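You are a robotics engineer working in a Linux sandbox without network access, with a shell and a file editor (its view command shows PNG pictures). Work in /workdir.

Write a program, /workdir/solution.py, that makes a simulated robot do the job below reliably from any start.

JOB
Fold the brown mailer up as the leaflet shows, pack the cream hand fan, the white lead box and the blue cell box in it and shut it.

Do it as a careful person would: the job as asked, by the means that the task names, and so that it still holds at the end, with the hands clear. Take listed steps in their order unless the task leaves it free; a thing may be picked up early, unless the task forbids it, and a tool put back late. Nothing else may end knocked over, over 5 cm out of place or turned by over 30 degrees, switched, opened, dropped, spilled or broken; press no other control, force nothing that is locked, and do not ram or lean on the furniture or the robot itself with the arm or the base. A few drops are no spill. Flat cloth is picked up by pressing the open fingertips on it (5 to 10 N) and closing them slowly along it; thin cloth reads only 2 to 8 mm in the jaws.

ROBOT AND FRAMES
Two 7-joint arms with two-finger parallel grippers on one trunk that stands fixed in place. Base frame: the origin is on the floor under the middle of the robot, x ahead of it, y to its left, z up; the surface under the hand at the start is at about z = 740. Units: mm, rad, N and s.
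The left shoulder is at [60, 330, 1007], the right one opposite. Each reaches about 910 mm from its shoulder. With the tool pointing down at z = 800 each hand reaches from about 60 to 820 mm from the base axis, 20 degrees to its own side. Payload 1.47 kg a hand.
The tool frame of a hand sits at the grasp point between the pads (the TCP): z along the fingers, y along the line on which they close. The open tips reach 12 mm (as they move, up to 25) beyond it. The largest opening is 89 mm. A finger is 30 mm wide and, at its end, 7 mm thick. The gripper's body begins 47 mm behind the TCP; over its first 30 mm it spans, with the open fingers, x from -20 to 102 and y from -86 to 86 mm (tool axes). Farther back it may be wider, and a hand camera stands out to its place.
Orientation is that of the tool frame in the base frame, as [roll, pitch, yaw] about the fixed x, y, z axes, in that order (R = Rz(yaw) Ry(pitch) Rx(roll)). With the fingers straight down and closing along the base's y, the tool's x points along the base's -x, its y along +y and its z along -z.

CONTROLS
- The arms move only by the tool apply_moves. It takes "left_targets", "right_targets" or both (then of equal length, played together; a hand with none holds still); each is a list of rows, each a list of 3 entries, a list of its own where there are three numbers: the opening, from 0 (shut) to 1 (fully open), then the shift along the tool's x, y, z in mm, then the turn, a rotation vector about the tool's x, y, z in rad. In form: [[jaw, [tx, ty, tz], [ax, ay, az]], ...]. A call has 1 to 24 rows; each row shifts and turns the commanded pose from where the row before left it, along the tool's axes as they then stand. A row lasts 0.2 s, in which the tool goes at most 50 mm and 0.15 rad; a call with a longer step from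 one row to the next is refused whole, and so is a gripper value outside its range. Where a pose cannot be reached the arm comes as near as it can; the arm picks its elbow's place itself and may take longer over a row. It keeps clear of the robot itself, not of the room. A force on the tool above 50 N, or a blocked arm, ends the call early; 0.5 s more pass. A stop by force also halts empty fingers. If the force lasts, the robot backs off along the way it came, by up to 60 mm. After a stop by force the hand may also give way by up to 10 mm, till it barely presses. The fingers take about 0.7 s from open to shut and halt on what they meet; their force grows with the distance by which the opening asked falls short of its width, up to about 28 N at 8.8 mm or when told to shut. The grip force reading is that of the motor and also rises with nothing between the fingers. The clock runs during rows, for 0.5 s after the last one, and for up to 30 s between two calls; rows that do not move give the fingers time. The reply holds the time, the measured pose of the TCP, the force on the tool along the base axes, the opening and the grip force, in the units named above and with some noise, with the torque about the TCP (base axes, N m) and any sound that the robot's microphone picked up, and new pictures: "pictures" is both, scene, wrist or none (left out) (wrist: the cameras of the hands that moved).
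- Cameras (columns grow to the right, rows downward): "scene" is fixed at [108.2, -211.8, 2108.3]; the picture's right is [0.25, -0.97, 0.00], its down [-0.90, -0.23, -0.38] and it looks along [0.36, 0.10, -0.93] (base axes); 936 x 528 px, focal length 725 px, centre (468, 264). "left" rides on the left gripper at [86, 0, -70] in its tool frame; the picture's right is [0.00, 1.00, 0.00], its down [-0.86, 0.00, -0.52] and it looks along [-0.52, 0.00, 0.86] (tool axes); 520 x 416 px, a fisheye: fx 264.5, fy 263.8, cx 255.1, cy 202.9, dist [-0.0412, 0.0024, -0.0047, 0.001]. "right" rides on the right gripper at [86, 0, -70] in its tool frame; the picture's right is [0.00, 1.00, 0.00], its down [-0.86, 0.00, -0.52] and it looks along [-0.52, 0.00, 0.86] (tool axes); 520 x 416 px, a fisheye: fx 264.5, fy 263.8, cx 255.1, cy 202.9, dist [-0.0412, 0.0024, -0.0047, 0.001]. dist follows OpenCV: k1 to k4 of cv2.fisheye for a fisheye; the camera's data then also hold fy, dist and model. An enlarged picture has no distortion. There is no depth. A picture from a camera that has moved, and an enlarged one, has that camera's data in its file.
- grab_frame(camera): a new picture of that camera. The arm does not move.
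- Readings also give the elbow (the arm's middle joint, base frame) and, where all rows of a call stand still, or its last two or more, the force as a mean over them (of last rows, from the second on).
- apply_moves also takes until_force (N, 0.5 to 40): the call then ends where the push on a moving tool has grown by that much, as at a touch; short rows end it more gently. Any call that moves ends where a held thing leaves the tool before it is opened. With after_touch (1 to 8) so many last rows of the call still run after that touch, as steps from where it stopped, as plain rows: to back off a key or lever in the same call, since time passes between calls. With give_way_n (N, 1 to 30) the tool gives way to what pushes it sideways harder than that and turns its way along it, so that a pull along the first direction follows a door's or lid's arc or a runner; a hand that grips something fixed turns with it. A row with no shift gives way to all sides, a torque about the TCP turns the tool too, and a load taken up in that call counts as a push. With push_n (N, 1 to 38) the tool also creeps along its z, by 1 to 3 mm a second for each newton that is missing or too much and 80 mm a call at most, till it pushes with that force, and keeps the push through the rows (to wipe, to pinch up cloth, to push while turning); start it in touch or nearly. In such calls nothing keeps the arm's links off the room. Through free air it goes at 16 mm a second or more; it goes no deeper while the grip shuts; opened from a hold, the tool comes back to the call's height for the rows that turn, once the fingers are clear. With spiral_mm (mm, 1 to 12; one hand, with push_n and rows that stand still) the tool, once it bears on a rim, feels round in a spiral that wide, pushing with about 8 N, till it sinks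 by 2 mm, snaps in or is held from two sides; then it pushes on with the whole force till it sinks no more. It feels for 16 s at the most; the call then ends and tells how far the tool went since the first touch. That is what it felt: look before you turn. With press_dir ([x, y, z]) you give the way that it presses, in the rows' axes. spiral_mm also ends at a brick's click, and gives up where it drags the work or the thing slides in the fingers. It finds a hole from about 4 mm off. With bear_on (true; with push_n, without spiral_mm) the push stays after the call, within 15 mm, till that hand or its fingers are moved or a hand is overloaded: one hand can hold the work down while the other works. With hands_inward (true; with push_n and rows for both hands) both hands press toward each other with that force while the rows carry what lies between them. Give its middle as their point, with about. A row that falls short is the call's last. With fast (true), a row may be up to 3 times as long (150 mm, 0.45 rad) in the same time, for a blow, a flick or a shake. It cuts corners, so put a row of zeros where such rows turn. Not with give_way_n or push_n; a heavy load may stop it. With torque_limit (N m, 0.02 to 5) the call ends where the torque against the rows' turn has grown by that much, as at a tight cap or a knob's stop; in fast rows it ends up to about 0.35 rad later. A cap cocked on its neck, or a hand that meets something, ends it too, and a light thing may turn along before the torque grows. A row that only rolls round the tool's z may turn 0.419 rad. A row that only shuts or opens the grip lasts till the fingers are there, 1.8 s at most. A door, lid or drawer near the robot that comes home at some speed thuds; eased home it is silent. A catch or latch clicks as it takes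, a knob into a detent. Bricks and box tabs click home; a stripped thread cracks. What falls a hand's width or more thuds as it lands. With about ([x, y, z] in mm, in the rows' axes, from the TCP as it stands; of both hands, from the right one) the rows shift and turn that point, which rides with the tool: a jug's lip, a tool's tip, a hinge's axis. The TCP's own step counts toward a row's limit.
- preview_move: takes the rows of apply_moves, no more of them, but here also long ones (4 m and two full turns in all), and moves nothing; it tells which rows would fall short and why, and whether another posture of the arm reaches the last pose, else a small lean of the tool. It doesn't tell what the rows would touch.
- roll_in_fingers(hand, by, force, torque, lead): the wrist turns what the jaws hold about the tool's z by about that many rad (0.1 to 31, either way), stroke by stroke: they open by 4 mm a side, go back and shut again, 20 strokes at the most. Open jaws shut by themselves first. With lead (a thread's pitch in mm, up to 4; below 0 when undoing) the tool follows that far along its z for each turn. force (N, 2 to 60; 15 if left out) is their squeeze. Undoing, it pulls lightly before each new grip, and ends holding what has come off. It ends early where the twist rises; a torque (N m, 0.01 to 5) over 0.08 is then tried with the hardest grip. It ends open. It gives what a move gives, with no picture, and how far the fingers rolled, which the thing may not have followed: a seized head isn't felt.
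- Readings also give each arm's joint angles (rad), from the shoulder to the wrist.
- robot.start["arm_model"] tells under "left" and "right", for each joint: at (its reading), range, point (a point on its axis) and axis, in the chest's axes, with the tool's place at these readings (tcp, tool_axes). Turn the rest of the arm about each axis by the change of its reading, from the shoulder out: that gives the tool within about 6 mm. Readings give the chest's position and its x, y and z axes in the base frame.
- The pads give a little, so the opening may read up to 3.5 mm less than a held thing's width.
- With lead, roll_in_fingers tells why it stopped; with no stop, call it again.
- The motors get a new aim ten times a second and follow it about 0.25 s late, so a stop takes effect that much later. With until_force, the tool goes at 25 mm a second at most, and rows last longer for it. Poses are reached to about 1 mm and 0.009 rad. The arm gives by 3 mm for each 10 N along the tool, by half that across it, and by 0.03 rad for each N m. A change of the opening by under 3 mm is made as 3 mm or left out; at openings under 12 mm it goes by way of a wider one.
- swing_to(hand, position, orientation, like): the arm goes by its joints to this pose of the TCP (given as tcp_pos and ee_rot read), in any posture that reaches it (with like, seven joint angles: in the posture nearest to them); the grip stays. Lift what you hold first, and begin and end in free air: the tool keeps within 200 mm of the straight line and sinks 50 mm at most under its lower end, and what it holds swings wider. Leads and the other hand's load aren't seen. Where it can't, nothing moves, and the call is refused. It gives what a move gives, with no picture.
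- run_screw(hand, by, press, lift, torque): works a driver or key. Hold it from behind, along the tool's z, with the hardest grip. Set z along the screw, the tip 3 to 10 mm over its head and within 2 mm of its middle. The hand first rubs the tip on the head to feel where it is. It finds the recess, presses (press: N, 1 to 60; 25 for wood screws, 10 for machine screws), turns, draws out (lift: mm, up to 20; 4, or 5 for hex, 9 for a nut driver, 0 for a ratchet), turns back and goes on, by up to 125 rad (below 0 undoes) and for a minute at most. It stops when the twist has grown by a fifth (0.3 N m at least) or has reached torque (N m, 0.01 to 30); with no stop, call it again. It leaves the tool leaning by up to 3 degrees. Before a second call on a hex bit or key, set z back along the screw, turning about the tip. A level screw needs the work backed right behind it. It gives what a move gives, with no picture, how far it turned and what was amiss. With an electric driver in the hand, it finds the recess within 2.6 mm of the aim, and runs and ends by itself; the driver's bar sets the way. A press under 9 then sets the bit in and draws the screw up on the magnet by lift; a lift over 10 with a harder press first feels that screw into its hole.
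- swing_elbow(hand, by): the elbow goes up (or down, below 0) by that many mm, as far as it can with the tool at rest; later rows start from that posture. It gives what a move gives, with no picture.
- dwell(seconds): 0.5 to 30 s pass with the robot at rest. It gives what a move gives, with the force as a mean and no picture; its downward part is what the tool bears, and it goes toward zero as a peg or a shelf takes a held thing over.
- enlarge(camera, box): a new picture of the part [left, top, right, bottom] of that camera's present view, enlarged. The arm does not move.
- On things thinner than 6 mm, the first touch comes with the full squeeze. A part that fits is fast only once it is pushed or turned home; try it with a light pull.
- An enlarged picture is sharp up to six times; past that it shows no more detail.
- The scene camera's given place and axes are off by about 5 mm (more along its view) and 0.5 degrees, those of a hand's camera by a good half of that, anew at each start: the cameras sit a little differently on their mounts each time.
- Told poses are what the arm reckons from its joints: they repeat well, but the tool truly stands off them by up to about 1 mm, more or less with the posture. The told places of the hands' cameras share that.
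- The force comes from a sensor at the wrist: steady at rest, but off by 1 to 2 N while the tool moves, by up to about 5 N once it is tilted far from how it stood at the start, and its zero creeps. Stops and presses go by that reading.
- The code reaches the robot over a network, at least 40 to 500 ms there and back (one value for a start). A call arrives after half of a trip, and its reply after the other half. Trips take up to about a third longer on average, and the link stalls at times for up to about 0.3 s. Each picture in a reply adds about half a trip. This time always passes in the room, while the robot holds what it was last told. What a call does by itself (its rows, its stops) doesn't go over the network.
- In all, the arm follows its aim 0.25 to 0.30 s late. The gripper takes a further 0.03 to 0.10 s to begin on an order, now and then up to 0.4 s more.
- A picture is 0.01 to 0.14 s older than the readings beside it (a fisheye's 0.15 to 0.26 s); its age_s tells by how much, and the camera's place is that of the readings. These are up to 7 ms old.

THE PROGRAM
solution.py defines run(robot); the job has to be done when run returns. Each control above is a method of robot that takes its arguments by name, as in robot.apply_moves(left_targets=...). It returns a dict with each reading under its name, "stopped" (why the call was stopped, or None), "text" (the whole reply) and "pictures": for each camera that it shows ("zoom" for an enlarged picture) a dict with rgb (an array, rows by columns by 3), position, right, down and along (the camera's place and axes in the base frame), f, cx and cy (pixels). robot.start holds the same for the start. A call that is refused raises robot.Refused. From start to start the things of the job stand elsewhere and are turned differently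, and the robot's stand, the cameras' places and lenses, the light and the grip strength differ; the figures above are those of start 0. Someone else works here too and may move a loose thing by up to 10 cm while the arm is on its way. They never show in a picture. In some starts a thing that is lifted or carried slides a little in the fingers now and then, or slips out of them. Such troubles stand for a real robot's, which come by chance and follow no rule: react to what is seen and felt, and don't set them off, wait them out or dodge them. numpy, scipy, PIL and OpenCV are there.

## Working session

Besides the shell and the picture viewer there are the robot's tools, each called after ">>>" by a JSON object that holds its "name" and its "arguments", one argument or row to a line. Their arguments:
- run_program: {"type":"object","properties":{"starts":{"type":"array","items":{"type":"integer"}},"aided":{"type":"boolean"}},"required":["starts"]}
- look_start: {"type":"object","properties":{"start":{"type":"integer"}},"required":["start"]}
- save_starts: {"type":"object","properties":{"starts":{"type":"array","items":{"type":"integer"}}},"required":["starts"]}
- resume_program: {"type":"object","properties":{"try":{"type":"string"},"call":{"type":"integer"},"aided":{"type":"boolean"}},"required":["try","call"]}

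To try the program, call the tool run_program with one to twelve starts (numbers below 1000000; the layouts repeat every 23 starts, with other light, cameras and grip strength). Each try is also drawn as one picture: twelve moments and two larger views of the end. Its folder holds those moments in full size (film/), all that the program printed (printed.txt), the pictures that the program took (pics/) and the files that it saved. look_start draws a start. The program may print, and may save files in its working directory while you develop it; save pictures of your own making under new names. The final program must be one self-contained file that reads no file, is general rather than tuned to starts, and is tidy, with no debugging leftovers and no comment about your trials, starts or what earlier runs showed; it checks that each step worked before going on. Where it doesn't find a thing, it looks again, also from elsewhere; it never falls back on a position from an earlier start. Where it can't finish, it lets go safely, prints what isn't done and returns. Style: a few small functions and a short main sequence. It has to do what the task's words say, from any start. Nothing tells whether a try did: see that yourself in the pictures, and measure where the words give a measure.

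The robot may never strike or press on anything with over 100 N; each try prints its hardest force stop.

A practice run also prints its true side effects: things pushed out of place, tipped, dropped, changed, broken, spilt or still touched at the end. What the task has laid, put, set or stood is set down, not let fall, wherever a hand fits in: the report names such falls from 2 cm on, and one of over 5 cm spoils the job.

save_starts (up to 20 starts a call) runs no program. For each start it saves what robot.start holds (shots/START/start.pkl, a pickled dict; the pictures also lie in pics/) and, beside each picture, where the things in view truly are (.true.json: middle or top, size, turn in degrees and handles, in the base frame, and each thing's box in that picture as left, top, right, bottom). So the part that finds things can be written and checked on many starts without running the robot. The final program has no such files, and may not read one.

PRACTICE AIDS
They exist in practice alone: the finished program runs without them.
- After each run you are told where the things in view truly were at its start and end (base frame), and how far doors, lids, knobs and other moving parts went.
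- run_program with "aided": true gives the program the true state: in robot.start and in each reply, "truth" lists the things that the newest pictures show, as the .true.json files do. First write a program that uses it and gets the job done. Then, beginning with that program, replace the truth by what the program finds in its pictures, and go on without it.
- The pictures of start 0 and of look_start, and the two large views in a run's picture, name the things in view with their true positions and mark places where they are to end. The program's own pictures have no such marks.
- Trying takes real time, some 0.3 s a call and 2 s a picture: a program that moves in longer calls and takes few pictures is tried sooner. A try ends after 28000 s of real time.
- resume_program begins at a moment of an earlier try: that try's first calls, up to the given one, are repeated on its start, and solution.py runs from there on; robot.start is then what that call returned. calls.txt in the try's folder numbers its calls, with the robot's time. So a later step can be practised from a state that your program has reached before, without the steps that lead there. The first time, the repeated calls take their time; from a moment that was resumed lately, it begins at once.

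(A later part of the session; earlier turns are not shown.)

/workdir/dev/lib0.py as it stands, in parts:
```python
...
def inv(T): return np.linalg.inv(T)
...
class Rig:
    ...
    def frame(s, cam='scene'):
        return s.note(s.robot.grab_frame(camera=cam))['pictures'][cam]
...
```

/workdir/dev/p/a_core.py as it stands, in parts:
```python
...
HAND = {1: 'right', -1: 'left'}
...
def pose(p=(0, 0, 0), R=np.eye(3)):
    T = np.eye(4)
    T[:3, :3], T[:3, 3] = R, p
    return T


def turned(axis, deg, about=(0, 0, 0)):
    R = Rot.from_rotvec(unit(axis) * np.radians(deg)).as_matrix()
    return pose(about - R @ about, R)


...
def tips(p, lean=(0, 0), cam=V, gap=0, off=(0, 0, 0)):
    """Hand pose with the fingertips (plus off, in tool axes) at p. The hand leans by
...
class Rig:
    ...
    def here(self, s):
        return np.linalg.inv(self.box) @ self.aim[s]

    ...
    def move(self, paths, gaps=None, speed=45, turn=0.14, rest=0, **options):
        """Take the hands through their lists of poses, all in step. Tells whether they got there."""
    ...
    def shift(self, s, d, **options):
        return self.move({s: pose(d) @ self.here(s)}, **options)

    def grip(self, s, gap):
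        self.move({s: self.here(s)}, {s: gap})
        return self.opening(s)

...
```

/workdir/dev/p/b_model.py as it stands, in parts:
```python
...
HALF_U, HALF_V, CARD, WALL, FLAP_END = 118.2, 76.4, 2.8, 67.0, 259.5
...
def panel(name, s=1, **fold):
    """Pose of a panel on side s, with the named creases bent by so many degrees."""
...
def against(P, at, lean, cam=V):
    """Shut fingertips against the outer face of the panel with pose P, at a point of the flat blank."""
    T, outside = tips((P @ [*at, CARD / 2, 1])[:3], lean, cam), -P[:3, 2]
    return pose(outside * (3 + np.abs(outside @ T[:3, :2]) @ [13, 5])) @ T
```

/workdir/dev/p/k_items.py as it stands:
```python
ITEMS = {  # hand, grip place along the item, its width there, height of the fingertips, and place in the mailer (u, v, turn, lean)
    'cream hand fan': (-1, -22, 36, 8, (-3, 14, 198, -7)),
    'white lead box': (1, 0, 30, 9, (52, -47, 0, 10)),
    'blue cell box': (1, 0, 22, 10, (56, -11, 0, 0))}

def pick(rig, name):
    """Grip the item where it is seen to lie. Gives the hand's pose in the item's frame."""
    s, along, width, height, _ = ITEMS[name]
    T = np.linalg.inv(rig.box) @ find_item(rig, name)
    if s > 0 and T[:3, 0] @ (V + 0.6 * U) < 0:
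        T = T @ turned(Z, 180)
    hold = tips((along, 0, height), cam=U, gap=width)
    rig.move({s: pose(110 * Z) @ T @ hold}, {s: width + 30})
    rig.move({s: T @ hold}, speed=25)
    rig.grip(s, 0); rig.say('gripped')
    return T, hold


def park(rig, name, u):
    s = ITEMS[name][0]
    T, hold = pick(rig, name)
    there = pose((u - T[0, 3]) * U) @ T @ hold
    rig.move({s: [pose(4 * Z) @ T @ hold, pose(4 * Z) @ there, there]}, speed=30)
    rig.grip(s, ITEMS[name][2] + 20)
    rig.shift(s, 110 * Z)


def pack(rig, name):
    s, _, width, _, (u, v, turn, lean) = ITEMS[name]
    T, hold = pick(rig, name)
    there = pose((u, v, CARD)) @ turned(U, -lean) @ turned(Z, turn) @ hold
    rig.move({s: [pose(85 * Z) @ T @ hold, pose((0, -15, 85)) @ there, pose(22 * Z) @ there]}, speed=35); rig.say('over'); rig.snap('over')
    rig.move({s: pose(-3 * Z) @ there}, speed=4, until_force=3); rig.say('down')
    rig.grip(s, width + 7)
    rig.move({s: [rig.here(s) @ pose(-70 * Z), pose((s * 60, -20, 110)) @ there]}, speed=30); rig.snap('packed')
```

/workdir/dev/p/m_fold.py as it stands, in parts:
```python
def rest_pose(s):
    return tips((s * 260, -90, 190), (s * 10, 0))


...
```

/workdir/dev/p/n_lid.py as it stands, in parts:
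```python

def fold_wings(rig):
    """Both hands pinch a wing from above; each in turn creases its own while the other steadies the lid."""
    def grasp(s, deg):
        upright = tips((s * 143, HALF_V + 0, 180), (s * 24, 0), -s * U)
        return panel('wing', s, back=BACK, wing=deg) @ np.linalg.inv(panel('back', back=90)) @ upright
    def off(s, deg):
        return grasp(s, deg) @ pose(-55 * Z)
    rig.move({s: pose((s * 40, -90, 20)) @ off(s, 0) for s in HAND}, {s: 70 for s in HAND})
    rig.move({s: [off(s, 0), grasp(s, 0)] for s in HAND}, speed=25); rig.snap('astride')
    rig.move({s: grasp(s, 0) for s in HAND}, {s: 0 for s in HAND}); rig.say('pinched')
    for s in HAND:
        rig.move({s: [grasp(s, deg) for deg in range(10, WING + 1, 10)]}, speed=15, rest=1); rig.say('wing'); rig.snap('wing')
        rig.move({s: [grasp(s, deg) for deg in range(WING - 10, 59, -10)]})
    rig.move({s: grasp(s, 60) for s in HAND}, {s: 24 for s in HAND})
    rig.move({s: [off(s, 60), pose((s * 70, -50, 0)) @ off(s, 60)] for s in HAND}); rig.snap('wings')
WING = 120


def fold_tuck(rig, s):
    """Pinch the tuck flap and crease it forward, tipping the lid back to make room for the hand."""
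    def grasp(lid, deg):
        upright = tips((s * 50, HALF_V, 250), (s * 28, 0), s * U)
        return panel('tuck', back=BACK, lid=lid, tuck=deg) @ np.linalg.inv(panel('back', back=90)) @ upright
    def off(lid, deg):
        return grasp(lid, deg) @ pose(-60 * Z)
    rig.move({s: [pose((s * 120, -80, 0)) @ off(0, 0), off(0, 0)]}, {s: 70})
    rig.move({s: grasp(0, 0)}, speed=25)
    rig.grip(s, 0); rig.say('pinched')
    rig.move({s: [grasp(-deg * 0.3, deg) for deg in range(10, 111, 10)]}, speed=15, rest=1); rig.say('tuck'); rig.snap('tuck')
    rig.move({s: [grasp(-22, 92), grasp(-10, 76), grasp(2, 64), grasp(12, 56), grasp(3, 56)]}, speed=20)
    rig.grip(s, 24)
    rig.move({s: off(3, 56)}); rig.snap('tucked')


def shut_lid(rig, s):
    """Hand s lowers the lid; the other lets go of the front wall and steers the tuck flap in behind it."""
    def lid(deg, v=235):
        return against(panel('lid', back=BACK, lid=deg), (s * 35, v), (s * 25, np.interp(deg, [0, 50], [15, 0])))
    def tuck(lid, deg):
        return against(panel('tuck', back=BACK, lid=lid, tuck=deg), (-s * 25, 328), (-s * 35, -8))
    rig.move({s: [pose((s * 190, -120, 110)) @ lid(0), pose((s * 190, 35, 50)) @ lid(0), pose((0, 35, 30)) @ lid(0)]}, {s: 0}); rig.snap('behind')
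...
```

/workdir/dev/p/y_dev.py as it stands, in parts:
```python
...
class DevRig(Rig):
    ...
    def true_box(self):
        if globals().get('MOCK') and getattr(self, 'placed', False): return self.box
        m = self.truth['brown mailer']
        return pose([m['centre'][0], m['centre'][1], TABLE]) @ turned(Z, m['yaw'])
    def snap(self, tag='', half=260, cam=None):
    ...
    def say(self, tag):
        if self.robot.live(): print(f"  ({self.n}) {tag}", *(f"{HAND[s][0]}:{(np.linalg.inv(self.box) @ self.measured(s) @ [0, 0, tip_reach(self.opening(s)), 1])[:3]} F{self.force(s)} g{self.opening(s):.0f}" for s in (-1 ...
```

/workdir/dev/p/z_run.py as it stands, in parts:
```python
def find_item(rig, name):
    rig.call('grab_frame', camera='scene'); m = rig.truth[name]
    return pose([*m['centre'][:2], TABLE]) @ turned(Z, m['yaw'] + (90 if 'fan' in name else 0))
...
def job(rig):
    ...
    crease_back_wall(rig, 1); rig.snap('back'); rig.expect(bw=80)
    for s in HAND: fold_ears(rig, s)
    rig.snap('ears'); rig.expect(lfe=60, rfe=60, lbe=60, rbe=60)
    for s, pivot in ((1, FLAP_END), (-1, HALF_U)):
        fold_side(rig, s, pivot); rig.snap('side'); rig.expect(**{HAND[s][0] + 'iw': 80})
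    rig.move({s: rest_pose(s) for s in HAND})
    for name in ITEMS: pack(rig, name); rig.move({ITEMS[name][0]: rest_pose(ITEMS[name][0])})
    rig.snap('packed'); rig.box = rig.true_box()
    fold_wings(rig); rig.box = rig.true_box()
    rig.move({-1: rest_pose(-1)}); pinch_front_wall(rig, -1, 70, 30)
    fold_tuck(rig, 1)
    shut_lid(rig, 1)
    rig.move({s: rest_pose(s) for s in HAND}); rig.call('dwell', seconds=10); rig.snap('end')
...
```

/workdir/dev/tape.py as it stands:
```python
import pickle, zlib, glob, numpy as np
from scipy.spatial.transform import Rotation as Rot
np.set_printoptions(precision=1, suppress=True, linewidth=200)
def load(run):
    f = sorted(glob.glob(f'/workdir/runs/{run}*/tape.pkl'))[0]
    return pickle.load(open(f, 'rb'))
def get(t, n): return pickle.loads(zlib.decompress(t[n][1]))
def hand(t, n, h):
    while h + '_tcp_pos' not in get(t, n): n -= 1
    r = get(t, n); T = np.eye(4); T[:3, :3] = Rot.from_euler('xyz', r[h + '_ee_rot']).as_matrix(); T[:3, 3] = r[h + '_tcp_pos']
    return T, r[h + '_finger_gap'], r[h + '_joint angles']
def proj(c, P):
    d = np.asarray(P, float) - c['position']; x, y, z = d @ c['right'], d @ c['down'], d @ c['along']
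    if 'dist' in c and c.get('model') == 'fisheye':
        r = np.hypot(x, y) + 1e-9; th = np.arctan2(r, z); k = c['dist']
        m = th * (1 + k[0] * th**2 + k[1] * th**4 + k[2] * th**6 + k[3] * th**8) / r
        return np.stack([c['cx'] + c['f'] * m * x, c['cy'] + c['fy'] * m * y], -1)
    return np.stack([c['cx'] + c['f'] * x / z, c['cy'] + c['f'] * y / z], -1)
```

```bash
cd /workdir; cat dev/mock.py
```

```text
import sys, pickle, json, glob, numpy as np, importlib.util, io, contextlib
from scipy.spatial.transform import Rotation as Rot
sys.path.insert(0, '/workdir/dev')
from lib0 import fk, ik, LO, HI, pose
class Mock:
    class Refused(Exception): pass
    def __init__(s, n):
        s.start = pickle.load(open(f'/workdir/shots/{n}/start.pkl', 'rb'))
        tr = {}
        for f in glob.glob(f'/workdir/shots/{n}/pics/*.true.json'):
            for v in json.load(open(f)).values():
                if isinstance(v, list): tr.update({x['name']: x for x in v})
        s.start['truth'] = list(tr.values())
        s.q = {h: np.array(s.start[h + '_joint angles']) for h in ('left', 'right')}
        s.T = {h: pose(s.start[h + '_tcp_pos'], Rot.from_euler('xyz', s.start[h + '_ee_rot']).as_matrix()) for h in s.q}
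        s.gap = {h: 88.8 for h in s.q}; s.t = 0; s.n = 0; s.bad = {}; s.log = []
    def reply(s):
        s.n += 1
        r = dict(time=s.t, stopped=None, text='', truth=s.start['truth'], pictures=s.start['pictures'])
        for h in s.q:
            r[h + '_tcp_pos'] = s.T[h][:3, 3].tolist(); r[h + '_ee_rot'] = Rot.from_matrix(s.T[h][:3, :3]).as_euler('xyz').tolist()
            r[h + '_finger_gap'] = s.gap[h]; r[h + '_contact_force'] = [0, 0, 0.]; r[h + '_joint angles'] = s.q[h].tolist()
        return r
    def solve(s, h):
        q, e = ik(h, s.T[h], s.q[h], np.array([0, 0.2, -0.2, 0, 0, 0, 0]), 25)
        if q[3] < 0.45: q2 = q.copy(); q2[1] -= 0.3; q2[3] = 1.0; q, e = ik(h, s.T[h], q2, np.array([0, 0.2, -0.2, 0, 0, 0, 0]), 25)
        s.q[h] = q
        m = np.minimum(q - LO, HI - q); f = sys._getframe(); names = []
        while f:
            if f.f_code.co_filename.endswith('solution.py'): names.append(f'{f.f_code.co_name}:{f.f_lineno}')
            f = f.f_back
        key = [n for n in names if n.split(':')[0] not in ('f', 'call', 'move', 'shift', 'grip', 'press', 'swing', 'go')][0]
        why = 'reach' if e > 0.01 else f'J{m.argmin()+1}' if m.min() < 0.08 else 'straight' if q[3] < 0.75 else None
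        if why: s.bad.setdefault(f'{key} {h[0]} {why}', 0); s.bad[f'{key} {h[0]} {why}'] += 1
        return key
    def apply_moves(s, left_targets=None, right_targets=None, **kw):
        rows = {h: r for h, r in (('left', left_targets), ('right', right_targets)) if r}
        for i in range(len(next(iter(rows.values())))):
            for h, r in rows.items():
                j, d, w = r[i]; assert np.linalg.norm(d) <= 50.01 and np.linalg.norm(w) <= 0.1501 and 0 <= j <= 1
                s.T[h] = s.T[h] @ pose(d, Rot.from_rotvec(w).as_matrix()); s.gap[h] = j * 88.8; key = s.solve(h)
            s.t += 0.2; s.log.append((key, dict(s.T), dict(s.gap), dict(s.q)))
        s.t += 0.7
        return s.reply()
    def swing_to(s, hand, position, orientation, like=None):
        s.T[hand] = pose(position, Rot.from_euler('xyz', orientation).as_matrix()); s.q[hand] = ik(hand, s.T[hand], like)[0]; s.solve(hand); s.t += 4
        return s.reply()
    def __getattr__(s, k): return lambda **a: s.reply()
def load():
    sp = importlib.util.spec_from_file_location('solution', '/workdir/solution.py'); m = importlib.util.module_from_spec(sp); sp.loader.exec_module(m); return m
if __name__ == '__main__':
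    m = load(); m.MOCK = True
    for n in map(int, sys.argv[1:]):
        r = Mock(n); m.EDGE = 360
        with contextlib.redirect_stdout(io.StringIO()): m.run(r)
        b = [x for x in r.start['truth'] if x['name'] == 'brown mailer'][0]
        print(n, b['centre'][:2], b['yaw'], f'{r.t:.0f}s {r.n} calls', r.bad)
```

```bash
cd /workdir/dev; python3 -c "
from tape import *
t=load('040'); last={}
for n in range(len(t)):
    r=get(t,n)
    for x in r.get('truth') or []:
        if x['name'] in ('white lead box','blue cell box','cream hand fan'):
            k=(tuple(x['centre']),x['yaw'])
            if last.get(x['name'])!=k: print(n,t[n][0],x['name'],k)
            last[x['name']]=k
"; sed -n 163,184p ../runs/040_start5/calls.txt | tr '\n' ';'
```

```text
0 start cream hand fan ((646.0, 377.0, 761.0), -78.0)
0 start white lead box ((451.0, -251.0, 750.0), 117.0)
0 start blue cell box ((658.0, -346.0, 751.0), -169.0)
8 apply_moves cream hand fan ((646.0, 400.0, 761.0), -78.0)
16 apply_moves white lead box ((451.0, -340.0, 750.0), 117.0)
170 apply_moves cream hand fan ((646.0, 402.0, 761.0), -78.0)
171 apply_moves cream hand fan ((464.0, 4.0, 831.0), 19.0)
173 apply_moves cream hand fan ((465.0, 4.0, 831.0), 19.0)
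174 apply_moves cream hand fan ((467.0, 3.0, 829.0), 13.0)
175 apply_moves cream hand fan ((462.0, 4.0, 832.0), 10.0)
177 apply_moves cream hand fan ((463.0, -9.0, 823.0), 10.0)
180 apply_moves white lead box ((433.0, -283.0, 750.0), 117.0)
182 apply_moves cream hand fan ((466.0, 249.0, 823.0), 7.0)
184 apply_moves cream hand fan ((441.0, 178.0, 764.0), 19.0)
185 apply_moves cream hand fan ((441.0, 177.0, 764.0), 19.0)
192 apply_moves blue cell box ((658.0, -346.0, 751.0), -170.0)
193 apply_moves blue cell box ((446.0, -53.0, 775.0), 91.0)
195 apply_moves blue cell box ((447.0, -53.0, 751.0), 91.0)
196 apply_moves blue cell box ((447.0, -54.0, 751.0), 91.0)
204 apply_moves cream hand fan ((444.0, 176.0, 764.0), 20.0)
205 apply_moves cream hand fan ((443.0, 175.0, 764.0), 20.0)
208 apply_moves cream hand fan ((444.0, 175.0, 764.0), 20.0)
209 apply_moves cream hand fan ((443.0, 174.0, 764.0), 20.0)
212 apply_moves cream hand fan ((443.0, 175.0, 764.0), 20.0)
218 apply_moves cream hand fan ((445.0, 171.0, 764.0), 15.0)
219 apply_moves cream hand fan ((444.0, 170.0, 764.0), 15.0)
220 apply_moves cream hand fan ((443.0, 170.0, 764.0), 15.0)
221 apply_moves cream hand fan ((444.0, 170.0, 764.0), 15.0)
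223 apply_moves cream hand fan ((446.0, 170.0, 764.0), 16.0)
225 apply_moves cream hand fan ((444.0, 170.0, 764.0), 15.0)
231 apply_moves cream hand fan ((442.0, 169.0, 764.0), 15.0)
233 apply_moves cream hand fan ((433.0, 168.0, 764.0), 7.0)
234 apply_moves cream hand fan ((430.0, 168.0, 764.0), 5.0)
235 apply_moves cream hand fan ((394.0, 182.0, 764.0), -2.0)
237 apply_moves cream hand fan ((391.0, 186.0, 764.0), -4.0)
239 apply_moves cream hand fan ((388.0, 191.0, 764.0), -6.0)
241 apply_moves cream hand fan ((384.0, 191.0, 764.0), -4.0)
243 apply_moves cream hand fan ((376.0, 192.0, 764.0), -3.0)
245 apply_moves cream hand fan ((376.0, 193.0, 764.0), -3.0)
247 apply_moves cream hand fan ((370.0, 193.0, 765.0), -1.0)
248 enlarge cream hand fan ((370.0, 193.0, 766.0), -1.0)
249 apply_moves cream hand fan ((373.0, 193.0, 764.0), -2.0)
163 248.9 s apply_moves;164 249.9 s apply_moves;165 249.9 s enlarge;166 253.0 s apply_moves;167 253.1 s grab_frame;168 256.1 s apply_moves;169 258.5 s apply_moves;170 259.7 s apply_moves;171 264.0 s apply_moves;172 264.0 s enlarge;173 265.1 s apply_moves;174 266.1 s apply_moves;175 268.2 s apply_moves;176 268.3 s enlarge;177 271.8 s apply_moves;178 271.9 s grab_frame;179 274.4 s apply_moves;180 276.0 s apply_moves;181 277.2 s apply_moves;182 280.8 s apply_moves;183 280.9 s enlarge;184 282.9 s apply_moves;
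```

```bash
cd /workdir/dev; python3 -c "
from tape import *
t=load('040')
for n in range(176,183):
    r=get(t,n); print(n,t[n][0],r.get('time'),r.get('right_tcp_pos'),[x['centre'] for x in r.get('truth') or [] if x['name']=='white lead box'])
"
```

```text
176 enlarge None None [[451.0, -340.0, 750.0]]
177 apply_moves 271.8 [373.9, -260.2, 954.8] [[451.0, -340.0, 750.0]]
178 grab_frame None None [[451.0, -340.0, 750.0]]
179 apply_moves 274.4 [452.5, -339.8, 883.8] [[451.0, -340.0, 750.0]]
180 apply_moves 276.0 [451.9, -340.1, 774.0] [[433.0, -283.0, 750.0]]
181 apply_moves 277.2 [451.6, -340.1, 773.9] [[433.0, -283.0, 750.0]]
182 apply_moves 280.8 [419.2, -47.2, 798.7] [[433.0, -283.0, 750.0]]
```

```bash
cd /workdir; python3 - <<'E'
p='dev/p/k_items.py'; s=open(p).read()
a=s.index("def pick"); 
s=s[:a]+'''def pick(rig, name):
    """Grip the item where it is seen to lie. Gives the hand's pose in the item's frame."""
    s, along, width, height, _ = ITEMS[name]
    hold = tips((along, 0, height), cam=U, gap=width)
    for _ in range(4):
        T = np.linalg.inv(rig.box) @ find_item(rig, name)
        if s > 0 and T[:3, 0] @ (V + 0.6 * U) < 0:
            T = T @ turned(Z, 180)
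        rig.move({s: pose(110 * Z) @ T @ hold}, {s: width + 30})
        rig.move({s: T @ hold}, speed=25)
        if np.linalg.norm((np.linalg.inv(rig.box) @ find_item(rig, name) - T)[:2, 3]) < 8:
            rig.grip(s, 0); rig.say('gripped')
            return T, hold
        rig.shift(s, 110 * Z)


def park(rig, name, u):
    s = ITEMS[name][0]
    T, hold = pick(rig, name)
    there = pose((u - T[0, 3]) * U) @ T @ hold
    rig.move({s: [pose(4 * Z) @ T @ hold, pose(4 * Z) @ there, there]}, speed=30)
    rig.grip(s, ITEMS[name][2] + 20)
    rig.shift(s, 110 * Z)


def pack(rig, name):
    s, _, width, _, (u, v, turn, lean) = ITEMS[name]
    T, hold = pick(rig, name)
    there = pose((u, v, CARD)) @ turned(U, -lean) @ turned(Z, turn) @ hold
    beside = pose((s * 300 - u, -20 - v, 85)) @ there
    rig.move({s: [pose(85 * Z) @ T @ hold, beside, pose((0, -10, 85)) @ there]}, speed=35, rest=1)
    rig.move({s: pose(22 * Z) @ there}, speed=15); rig.say('over'); rig.snap('over')
    rig.move({s: pose(-3 * Z) @ there}, speed=4, until_force=3); rig.say('down')
    rig.grip(s, width + 7)
    rig.move({s: [rig.here(s) @ pose(-85 * Z), pose((s * 150, -30, 120)) @ there]}, speed=25); rig.snap('packed')

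'''
open(p,'w').write(s)
open('dev/p/n_lid.py','w').write('''
def fold_wings(rig):
    """Both hands pinch a wing from above; each in turn bends its own in while the other steadies the lid."""
    def grasp(s, deg):
        upright = tips((s * 143, HALF_V, 180), (s * 24, 0), -s * U)
        return panel('wing', s, back=90, wing=deg) @ np.linalg.inv(panel('back', back=90)) @ upright
    def off(s, deg):
        return grasp(s, deg) @ pose(-55 * Z)
    rig.move({s: pose((s * 40, -90, 20)) @ off(s, 0) for s in HAND}, {s: 70 for s in HAND})
    rig.move({s: [off(s, 0), grasp(s, 0)] for s in HAND}, speed=25); rig.snap('astride')
    rig.move({s: grasp(s, 0) for s in HAND}, {s: 0 for s in HAND}); rig.say('pinched')
    for s in HAND:
        rig.move({s: [grasp(s, deg) for deg in range(20, 121, 20)] + [grasp(s, deg) for deg in (100, 80, 60)]}, speed=15); rig.say('wing')
    rig.move({s: grasp(s, 60) for s in HAND}, {s: 24 for s in HAND})
    rig.move({s: [off(s, 60), pose((s * 70, -20, 0)) @ off(s, 60)] for s in HAND}); rig.snap('wings')


def flatten_wings(rig):
    """From both sides at once, slide the open jaws over the lid's edges and squeeze the wings flat against it."""
    def at(s, u):
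        return tips((s * u, HALF_V, 160), (s * 65, 0), s * U, 64)
    rig.move({s: [pose((s * 30, 0, 50)) @ at(s, 175), at(s, 165)] for s in HAND}, {s: 64 for s in HAND}, rest=1); rig.snap('beside')
    rig.move({s: at(s, 78) for s in HAND}, speed=10); rig.say('astride'); rig.snap('astride')
    rig.move({s: at(s, 78) for s in HAND}, {s: 0 for s in HAND}); rig.say('squeezed'); rig.snap('squeezed')
    rig.move({s: at(s, 78) for s in HAND}, {s: 64 for s in HAND})
    rig.move({s: at(s, 165) for s in HAND}, speed=20); rig.snap('flattened')


def fold_tuck(rig, s):
    """Pinch the tuck flap and crease it forward, tipping the lid back to make room for the hand."""
    def grasp(lid, deg):
        upright = tips((s * 50, HALF_V, 250), (s * 28, 0), s * U)
        return panel('tuck', back=90, lid=lid, tuck=deg) @ np.linalg.inv(panel('back', back=90)) @ upright
    def off(lid, deg):
        return grasp(lid, deg) @ pose(-60 * Z)
    rig.move({s: [pose((s * 120, -80, 0)) @ off(0, 0), off(0, 0)]}, {s: 70})
    rig.move({s: grasp(0, 0)}, speed=25)
    rig.grip(s, 0); rig.say('pinched')
    rig.move({s: [grasp(-deg * 0.3, deg) for deg in range(10, 111, 10)]}, speed=15, rest=1); rig.say('tuck'); rig.snap('tuck')
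    rig.move({s: [grasp(-22, 92), grasp(-10, 76), grasp(2, 64), grasp(12, 56), grasp(3, 56)]}, speed=20)
    rig.grip(s, 24)
    rig.move({s: off(3, 56)}); rig.snap('tucked')


def shut_lid(rig, s):
    """Hand s lowers the lid; the other first keeps the mailer from sliding, then steers the tuck flap in."""
    def lid(deg, v=220):
        return against(panel('lid', back=90, lid=deg + 2), (s * 12, v), (s * 25, np.interp(deg, [0, 50], [20, 5])))
    def tuck(lid, deg):
        return against(panel('tuck', back=90, lid=lid, tuck=deg), (-s * 8, 330), (-s * 35, -8))
    stop = against(panel('front', front=90), (-s * 8, -105), (-s * 40, -20))
    rig.grip(-s, 40)
    rig.move({-s: [pose(55 * Z) @ rig.here(-s), pose((0, -30, 65)) @ stop]})
    rig.move({-s: [pose(-15 * V) @ stop, stop]}, {-s: 0}, speed=25)
    rig.move({s: [pose((s * 190, -120, 110)) @ lid(0), pose((s * 190, 35, 50)) @ lid(0), pose((0, 35, 30)) @ lid(0)]}, {s: 0}); rig.snap('behind')
    for degs in ((-10, 0, 10, 20), (30,), (40,), (48, 55)):
        rig.move({s: [lid(deg) for deg in degs]}, speed=10); rig.say(str(degs)); rig.snap(str(degs), half=170)
    rig.move({-s: [pose((0, -65, 0)) @ stop, pose((0, -25, -10)) @ tuck(55, 45), pose((0, -10, 15)) @ tuck(55, 45)]}, speed=25); rig.snap('before', half=170)
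    rig.move({-s: [tuck(55, deg) for deg in range(45, 111, 13)]}, speed=10); rig.say('flap'); rig.snap('flap', half=170)
    for degs in ((60, 64), (68,), (73,)):
        rig.move({s: [lid(deg) for deg in degs], -s: [tuck(deg, 110) for deg in degs]}, speed=5); rig.say(str(degs)); rig.snap(str(degs), half=170)
    rig.snap('', cam=HAND[-s])
    rig.move({-s: [pose((0, -30, 10)) @ tuck(73, 110), pose((-s * 120, -30, 70)) @ tuck(73, 110)]}, speed=25); rig.snap('in')
    rig.move({s: [lid(deg) for deg in (80, 86, 90)]}, speed=8, until_force=15); rig.say('90'); rig.snap('90')
    rig.move({s: pose(-15 * Z) @ lid(90)}, speed=3, until_force=15); rig.say('pressed'); rig.snap('pressed')
    rig.move({s: pose(60 * Z) @ lid(90)}); rig.snap('shut')

''')
p='dev/p/z_run.py'; s=open(p).read()
s=s.replace("    fold_wings(rig); rig.box = rig.true_box()\n    rig.move({-1: rest_pose(-1)}); pinch","    fold_wings(rig); rig.box = rig.true_box()\n    flatten_wings(rig); rig.box = rig.true_box()\n    rig.move({s: rest_pose(s) for s in HAND}); pinch")
open(p,'w').write(s)
E
dev/rp 040 165; python3 dev/mock.py 5; dev/lidsim 'fold_wings(rig); flatten_wings(rig); rig.move({s: rest_pose(s) for s in HAND}); pinch_front_wall(rig,-1,70,30); fold_tuck(rig,1); shut_lid(rig,1)' 'bw!=90'
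```

```text
REPLAY = ('040_start5', 165)
5 [514.0, 52.0] -69.0 381s 270 calls {'fold_tuck:380 r J5': 4, 'fold_tuck:381 r J5': 10}
[astride] bw=90
   fold_wings:352 l.pad>llw:2.0 r.pad>rlw:1.9
   fold_wings:354 r.pad>rlw:4.0 l.pad>llw:3.9
[wings] bw=90 llw=31 rlw=54
[beside] bw=90 llw=31 rlw=54
   flatten_wings:364 l.body>llw:0.0 l.inner>llw:0.0 l.fing>llw:-0.8
[astride] bw=90 lid=-13 llw=65 rlw=118
   flatten_wings:365 l.link>llw:9.3 l.inner>llw:7.3 l.fing>llw:6.9 l.pad>llw:4.6 r.pad>rlw:4.4 r.fing>rlw:4.0 r.fing>lid:3.8
[squeezed] bw=86 lid=-22 llw=62 rlw=145
   flatten_wings:366 l.link>llw:6.8 r.pad>rlw:4.2 l.fing>llw:3.7 l.inner>llw:3.2 l.knuck>llw:0.6
   flatten_wings:367 r.fing>rlw:0.1
[flattened] bw=90 lid=-38 llw=41 rlw=73
   pinch_front_wall:237 l.fing>fw:0.4
   fold_tuck:377 l.fing>fw:0.5
   fold_tuck:378 l.fing>fw:0.5
   fold_tuck:379 l.fing>fw:0.5
   fold_tuck:380 l.fing>fw:0.5
[tuck] bw=90 lid=-29 llw=42 rlw=92
   fold_tuck:381 l.fing>fw:0.5
   fold_tuck:382 l.fing>fw:0.5
   fold_tuck:383 l.fing>fw:0.5
[tucked] bw=90 lid=-29 llw=42 rlw=92
   shut_lid:396 r.pad>rlw:3.1 r.body2>tuck:0.0 r.body>tuck:0.0
[behind] bw=90 lid=-33 llw=42 rlw=92
   shut_lid:398 r.stalk>tuck:0.6 r.body2>tuck:0.3 r.wrist>tuck:0.2 r.cam>tuck:-0.6
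[(-10, 0, 10, 20)] bw=90 lid=-30 tuck=47 llw=42 rlw=92
   shut_lid:398 r.cam>tuck:0.2 r.stalk>tuck:0.1 r.wrist>tuck:0.0 r.body2>tuck:-0.2 r.cam>lid:-0.5
[(30,)] bw=90 lid=-39 tuck=33 llw=42 rlw=92
   shut_lid:398 r.cam>tuck:0.4 r.cam>lid:-0.0
[(40,)] bw=90 lid=-31 tuck=22 llw=42 rlw=92
   shut_lid:398 r.cam>lid:-0.2 r.cam>tuck:-1.0
[(48, 55)] bw=90 lid=-29 tuck=22 llw=42 rlw=92
[before] bw=90 lid=-29 tuck=22 llw=42 rlw=92
[flap] bw=90 lid=-29 tuck=22 llw=42 rlw=92
[(60, 64)] bw=90 lid=-29 tuck=22 llw=42 rlw=92
[(68,)] bw=90 lid=-29 tuck=22 llw=42 rlw=92
[(73,)] bw=90 lid=-29 tuck=22 llw=42 rlw=92
[] bw=90 lid=-29 tuck=22 llw=42 rlw=92
[in] bw=90 lid=-29 tuck=22 llw=42 rlw=92
[90] bw=90 lid=-29 tuck=22 llw=42 rlw=92
   shut_lid:406 r.cam>lid:0.1
[pressed] bw=90 lid=-34 tuck=22 llw=42 rlw=92
   shut_lid:407 r.cam>lid:0.0
[shut] bw=90 lid=-29 tuck=22 llw=42 rlw=92
[end] bw=90 lid=-29 tuck=22 llw=42 rlw=92
start 5 s=-1 99s {'fold_tuck:380 r J5': 3, 'fold_tuck:381 r J5': 10, 'fold_tuck:382 r J5': 1}
```

```bash
cd /workdir; dev/lidsim 'flatten_wings(rig); rig.move({s: rest_pose(s) for s in HAND})' 'bw!=90 llw=60 rlw=60'; dev/lidsim 'pinch_front_wall(rig,-1,70,30); shut_lid(rig,1)' 'bw!=90 llw=90 rlw=90 tuck=55'
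```

```text
[beside] bw=90 llw=60 rlw=60
[astride] bw=90 lid=-6 llw=130 rlw=130
   flatten_wings:365 r.pad>rlw:2.5 l.pad>llw:2.5 l.fing>llw:0.6 r.fing>rlw:0.6 r.fing>lid:0.5 l.fing>lid:0.5
[squeezed] bw=90 llw=178 rlw=178
   flatten_wings:366 r.fing>lid:-1.0 l.fing>lid:-1.0 r.fing>rlw:-1.0 l.fing>llw:-1.0
[flattened] bw=90 llw=95 rlw=95
[end] bw=90 llw=95 rlw=95
start 5 s=-1 23s {}
   pinch_front_wall:237 l.fing>fw:0.4
[behind] bw=90 tuck=55 llw=90 rlw=90
[(-10, 0, 10, 20)] bw=90 lid=21 tuck=55 llw=90 rlw=90
   shut_lid:398 l.cam>llw:0.0
[(30,)] bw=90 lid=31 tuck=55 llw=83 rlw=90
   shut_lid:398 l.cam>llw:0.0
[(40,)] bw=90 lid=40 tuck=55 llw=79 rlw=90
   shut_lid:398 l.cam>lid:3.4 r.pad>lid:2.1 l.cam>llw:0.1 l.wrist>tuck:0.0 l.body2>tuck:0.0
[(48, 55)] bw=93 lid=50 tuck=16 llw=58 rlw=90
   shut_lid:399 l.cam>tuck:10.2 l.cam>lid:2.3 r.pad>lid:1.8 r.block>tuck:0.0 l.body2>tuck:0.0 l.cam>llw:0.0 l.body>tuck:0.0
[before] bw=90 lid=56 tuck=-25 llw=90 rlw=90
   shut_lid:400 l.body>tuck:0.1 l.body2>tuck:0.0 l.inner>tuck:-0.7
[flap] bw=90 lid=60 tuck=-65 llw=90 rlw=90
   shut_lid:402 l.body2>tuck:0.0
[(60, 64)] bw=90 lid=65 tuck=-70 llw=90 rlw=90
   shut_lid:402 l.body2>tuck:0.0
[(68,)] bw=90 lid=69 tuck=-78 llw=90 rlw=90
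   shut_lid:402 l.body>tuck:0.2 l.body2>tuck:0.1 l.body>lid:0.0 l.inner>lid:-0.5 l.inner>tuck:-0.5
[(73,)] bw=89 lid=75 tuck=-86 llw=90 rlw=90
[] bw=89 lid=75 tuck=-86 llw=90 rlw=90
   shut_lid:404 l.body>tuck:0.0 l.link>tuck:0.0 l.inner>tuck:0.0 l.body2>tuck:0.0 l.fing>tuck:-0.1
[in] bw=90 lid=73 tuck=-2 llw=90 rlw=90
[90] bw=90 lid=90 tuck=8 llw=90 rlw=90
   shut_lid:406 r.pad>lid:4.2
[pressed] bw=90 lid=95 tuck=10 llw=90 rlw=90
   shut_lid:407 r.pad>lid:4.0
[shut] bw=90 lid=55 tuck=12 llw=90 rlw=90
[end] bw=90 lid=55 tuck=12 llw=90 rlw=90
start 5 s=-1 47s {}
```

```bash
cd /workdir; python3 - <<'E'
p='dev/p/n_lid.py'; s=open(p).read()
s=s.replace("(s * 12, v), (s * 25,","(-s * 40, v), (s * 25,")
s=s.replace("(-s * 8, 330), (-s * 35, -8))","(-s * 62, 334), (-s * 58, -5))")
s=s.replace("(-s * 8, -105), (-s * 40, -20))","(-s * 62, -116), (-s * 58, -5))")
s=s.replace("pose((0, -30, 65)) @ stop]})\n    rig.move({-s: [pose(-15 * V) @ stop, stop]}","pose((-s * 50, -35, 75)) @ stop]})\n    rig.move({-s: [pose((-s * 10, -20, 0)) @ stop, stop]}")
s=s.replace("pose((s * 190, -120, 110)) @ lid(0), pose((s * 190, 35, 50)) @ lid(0)","pose((s * 240, -120, 110)) @ lid(0), pose((s * 240, 35, 50)) @ lid(0)")
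s=s.replace("[pose((0, -65, 0)) @ stop, pose((0, -25, -10)) @ tuck(55, 45), pose((0, -10, 15)) @ tuck(55, 45)]","[pose((0, -55, 0)) @ stop, pose((0, -50, -10)) @ tuck(55, 45), pose((0, -35, 20)) @ tuck(55, 45), pose((0, 0, 12)) @ tuck(55, 45)]")
open(p,'w').write(s)
E
dev/mk;  dev/lidsim 'pinch_front_wall(rig,-1,70,30); shut_lid(rig,1)' 'bw!=90 llw=90 rlw=90 tuck=55'; python3 dev/mock.py 5
```

```text
   pinch_front_wall:237 l.fing>fw:0.4
   shut_lid:395 l.inner>fw:0.8 l.inner>low:0.7 l.inner>lfe:0.5 l.link>low:0.0 l.link>fw:-0.1 l.link>lfe:-0.3
   shut_lid:396 l.inner>fw:0.8 l.inner>low:0.7 l.inner>lfe:0.5 l.link>low:0.0 l.link>fw:-0.1 l.link>lfe:-0.3
[behind] bw=90 tuck=55 llw=90 rlw=90
   shut_lid:398 l.inner>fw:0.8 l.inner>low:0.7 l.inner>lfe:0.5 l.link>low:0.0 l.link>fw:-0.1 l.link>lfe:-0.3
[(-10, 0, 10, 20)] bw=90 lid=21 tuck=55 llw=90 rlw=90
   shut_lid:398 l.inner>low:0.7 l.inner>fw:0.4 l.link>low:0.0 l.inner>lfe:-0.0 l.link>fw:-0.5 l.link>lfe:-0.7
[(30,)] bw=90 lid=31 tuck=55 llw=90 rlw=90
   shut_lid:398 l.inner>low:0.7 l.inner>fw:0.3 l.link>low:0.0 l.inner>lfe:-0.1 l.link>fw:-0.6 l.link>lfe:-0.7
[(40,)] bw=90 lid=40 tuck=55 llw=90 rlw=90
   shut_lid:398 l.inner>low:0.7 l.inner>fw:0.3 l.link>low:0.0 l.inner>lfe:-0.1 l.link>fw:-0.6 l.link>lfe:-0.7
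[(48, 55)] bw=90 lid=55 tuck=55 llw=90 rlw=90
[before] bw=90 lid=56 tuck=55 llw=90 rlw=90
   shut_lid:400 l.pad>tuck:4.6
[flap] bw=86 lid=69 tuck=100 llw=90 rlw=90
[(60, 64)] bw=88 lid=67 tuck=108 llw=90 rlw=90
   shut_lid:402 l.inner>tuck:-0.7
[(68,)] bw=89 lid=70 tuck=109 llw=90 rlw=90
   shut_lid:402 l.inner>tuck:0.6 l.inner>lid:0.6 l.link>tuck:-0.1 l.link>lid:-0.2 l.link>low:-0.8 l.link>lwt:-0.9
[(73,)] bw=87 lid=76 tuck=110 llw=90 rlw=90
[] bw=87 lid=76 tuck=110 llw=90 rlw=90
[in] bw=90 lid=73 tuck=58 llw=90 rlw=90
[90] bw=90 lid=90 tuck=58 llw=90 rlw=90
   shut_lid:406 r.pad>lid:4.2
[pressed] bw=90 lid=95 tuck=54 llw=90 rlw=90
   shut_lid:407 r.pad>lid:4.0
[shut] bw=90 lid=55 tuck=57 llw=90 rlw=90
[end] bw=90 lid=55 tuck=57 llw=90 rlw=90
start 5 s=-1 48s {}
5 [514.0, 52.0] -69.0 382s 270 calls {'fold_tuck:380 r J5': 4, 'fold_tuck:381 r J5': 10}
```

```bash
cd /workdir; sed -i 's/(-s \* 58, -5)/(-s * 58, -12)/g' dev/p/n_lid.py; dev/rp 040 165
```

```text
REPLAY = ('040_start5', 165)
```

>>> {"name": "resume_program", "arguments": {
  "try": "040_start5",
  "call": 165,
  "aided": true
}}

```text
start 5: the program crashed; ended at 250 s after 0 calls; force stops 0; side effects: none; picture: runs/042_start5/film.png
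truly, at the start (base frame, mm): brown mailer middle [514.0, 52.0, 741.0], turned -69.0 degrees; cream hand fan middle [646.0, 377.0, 761.0], turned -78.0 degrees; brown mailer inside top [518.0, 54.0, 743.0], turned -69.0 degrees; white lead box middle [451.0, -251.0, 750.0], turned 117.0 degrees; blue cell box middle [658.0, -346.0, 751.0], turned -169.0 degrees; brown mailer left wall top middle [445.0, 229.0, 741.0], turned to 0.0 degrees (shut 90.0, open 0.0); brown mailer left outer wall middle [458.0, 194.0, 741.0], turned to 0.0 degrees (shut 90.0, open 0.0); brown mailer left inner wall middle [432.0, 263.0, 741.0], turned to 0.0 degrees (shut 90.0, open 0.0); brown mailer left front ear middle [358.0, 152.0, 741.0], turned to -0.0 degrees (shut 90.0, open 0.0); brown mailer right front ear middle [467.0, -127.0, 741.0], turned to -0.0 degrees (shut 90.0, open 0.0); brown mailer left back ear middle [561.0, 232.0, 741.0], turned to 0.0 degrees (shut 90.0, open 0.0); brown mailer right wall top middle [583.0, -125.0, 741.0], turned to 0.0 degrees (shut 90.0, open 0.0); brown mailer right inner wall middle [596.0, -159.0, 741.0], turned to 0.0 degrees (shut 90.0, open 0.0); brown mailer right outer wall middle [569.0, -90.0, 741.0], turned to 0.0 degrees (shut 90.0, open 0.0); brown mailer front wall middle [411.0, 12.0, 741.0], turned to 0.0 degrees (shut 90.0, open 0.0); brown mailer back wall middle [617.0, 92.0, 741.0], turned to -0.0 degrees (shut 90.0, open 0.0)
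truly, at the end (base frame, mm): brown mailer middle [458.0, 5.0, 741.0], turned -89.0 degrees; cream hand fan middle [646.0, 400.0, 761.0], turned -78.0 degrees; brown mailer inside top [462.0, 5.0, 743.0], turned -89.0 degrees; white lead box middle [451.0, -340.0, 750.0], turned 117.0 degrees; blue cell box middle [658.0, -346.0, 751.0], turned -169.0 degrees; brown mailer left lid wing middle [534.0, 140.0, 887.0], turned to 1.3 degrees (shut 90.0, open 0.0); brown mailer left wall top middle [455.0, 121.0, 810.0], turned to 86.8 degrees (shut 90.0, open 0.0); brown mailer front wall middle [380.0, 4.0, 775.0], turned to 89.0 degrees (shut 90.0, open 0.0); brown mailer right wall top middle [460.0, -110.0, 810.0], turned to 86.8 degrees (shut 90.0, open 0.0); brown mailer right front ear middle [418.0, -111.0, 775.0], turned to 89.6 degrees (shut 90.0, open 0.0); brown mailer left outer wall middle [455.0, 124.0, 776.0], turned to 89.6 degrees (shut 90.0, open 0.0); brown mailer left inner wall middle [455.0, 117.0, 776.0], turned to 92.6 degrees (shut 90.0, open 0.0); brown mailer right inner wall middle [460.0, -106.0, 776.0], turned to 92.6 degrees (shut 90.0, open 0.0); brown mailer left front ear middle [413.0, 120.0, 775.0], turned to 89.6 degrees (shut 90.0, open 0.0); brown mailer right outer wall middle [460.0, -113.0, 776.0], turned to 89.6 degrees (shut 90.0, open 0.0); brown mailer left back ear middle [497.0, 121.0, 775.0], turned to 89.6 degrees (shut 90.0, open 0.0)
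truly, parts that move: brown mailer left wall top turns from 90 (shut) to 0 (open) degrees: 0 at the start, 0 to 99 on the way, 86.8 at the end; brown mailer left outer wall turns from 90 (shut) to 0 (open) degrees: 0 at the start, 0 to 90.1 on the way, 89.6 at the end; brown mailer left inner wall turns from 90 (shut) to 0 (open) degrees: 0 at the start, 0 to 107.7 on the way, 92.6 at the end; brown mailer left front ear turns from 90 (shut) to 0 (open) degrees: -0 at the start, -0 to 89.7 on the way, 89.6 at the end; brown mailer right front ear turns from 90 (shut) to 0 (open) degrees: -0 at the start, -0 to 89.6 on the way, 89.6 at the end; brown mailer left back ear turns from 90 (shut) to 0 (open) degrees: 0 at the start, 0 to 89.7 on the way, 89.6 at the end; brown mailer right wall top turns from 90 (shut) to 0 (open) degrees: 0 at the start, 0 to 98.3 on the way, 86.8 at the end; brown mailer right inner wall turns from 90 (shut) to 0 (open) degrees: 0 at the start, 0 to 108.1 on the way, 92.6 at the end
Traceback (most recent call last):
  File "solution.py", line 473, in run
    try: job(rig)
         ~~~^^^^^
  File "solution.py", line 482, in job
    if abs(u) < need: park(rig, name, np.sign(u) * (need + 10))
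                      ~~~~^^^^^^^^^^^^^^^^^^^^^^^^^^^^^^^^^^^^^
  File "solution.py", line 191, in park
    T, hold = pick(rig, name)
              ~~~~^^^^^^^^^^^
  File "solution.py", line 183, in pick
    if np.linalg.norm((np.linalg.inv(rig.box) @ find_item(rig, name) - T)[:2, 3]) < 8:
                                                ~~~~~~~~~^^^^^^^^^^^
  File "solution.py", line 469, in find_item
    rig.call('grab_frame', camera='scene'); m = rig.truth[name]
    ~~~~~~~~^^^^^^^^^^^^^^^^^^^^^^^^^^^^^^
  File "solution.py", line 439, in call
    r = super().call(name, **a); self.n += 1
  File "solution.py", line 65, in call
    reply = getattr(self.robot, name)(**args)
  File "solution.py", line 425, in f
    n, b = s.old[len(s.log)]; assert n == name, (len(s.log), n, name)
                                     ^^^^^^^^^
AssertionError: (7, 'apply_moves', 'grab_frame')
```

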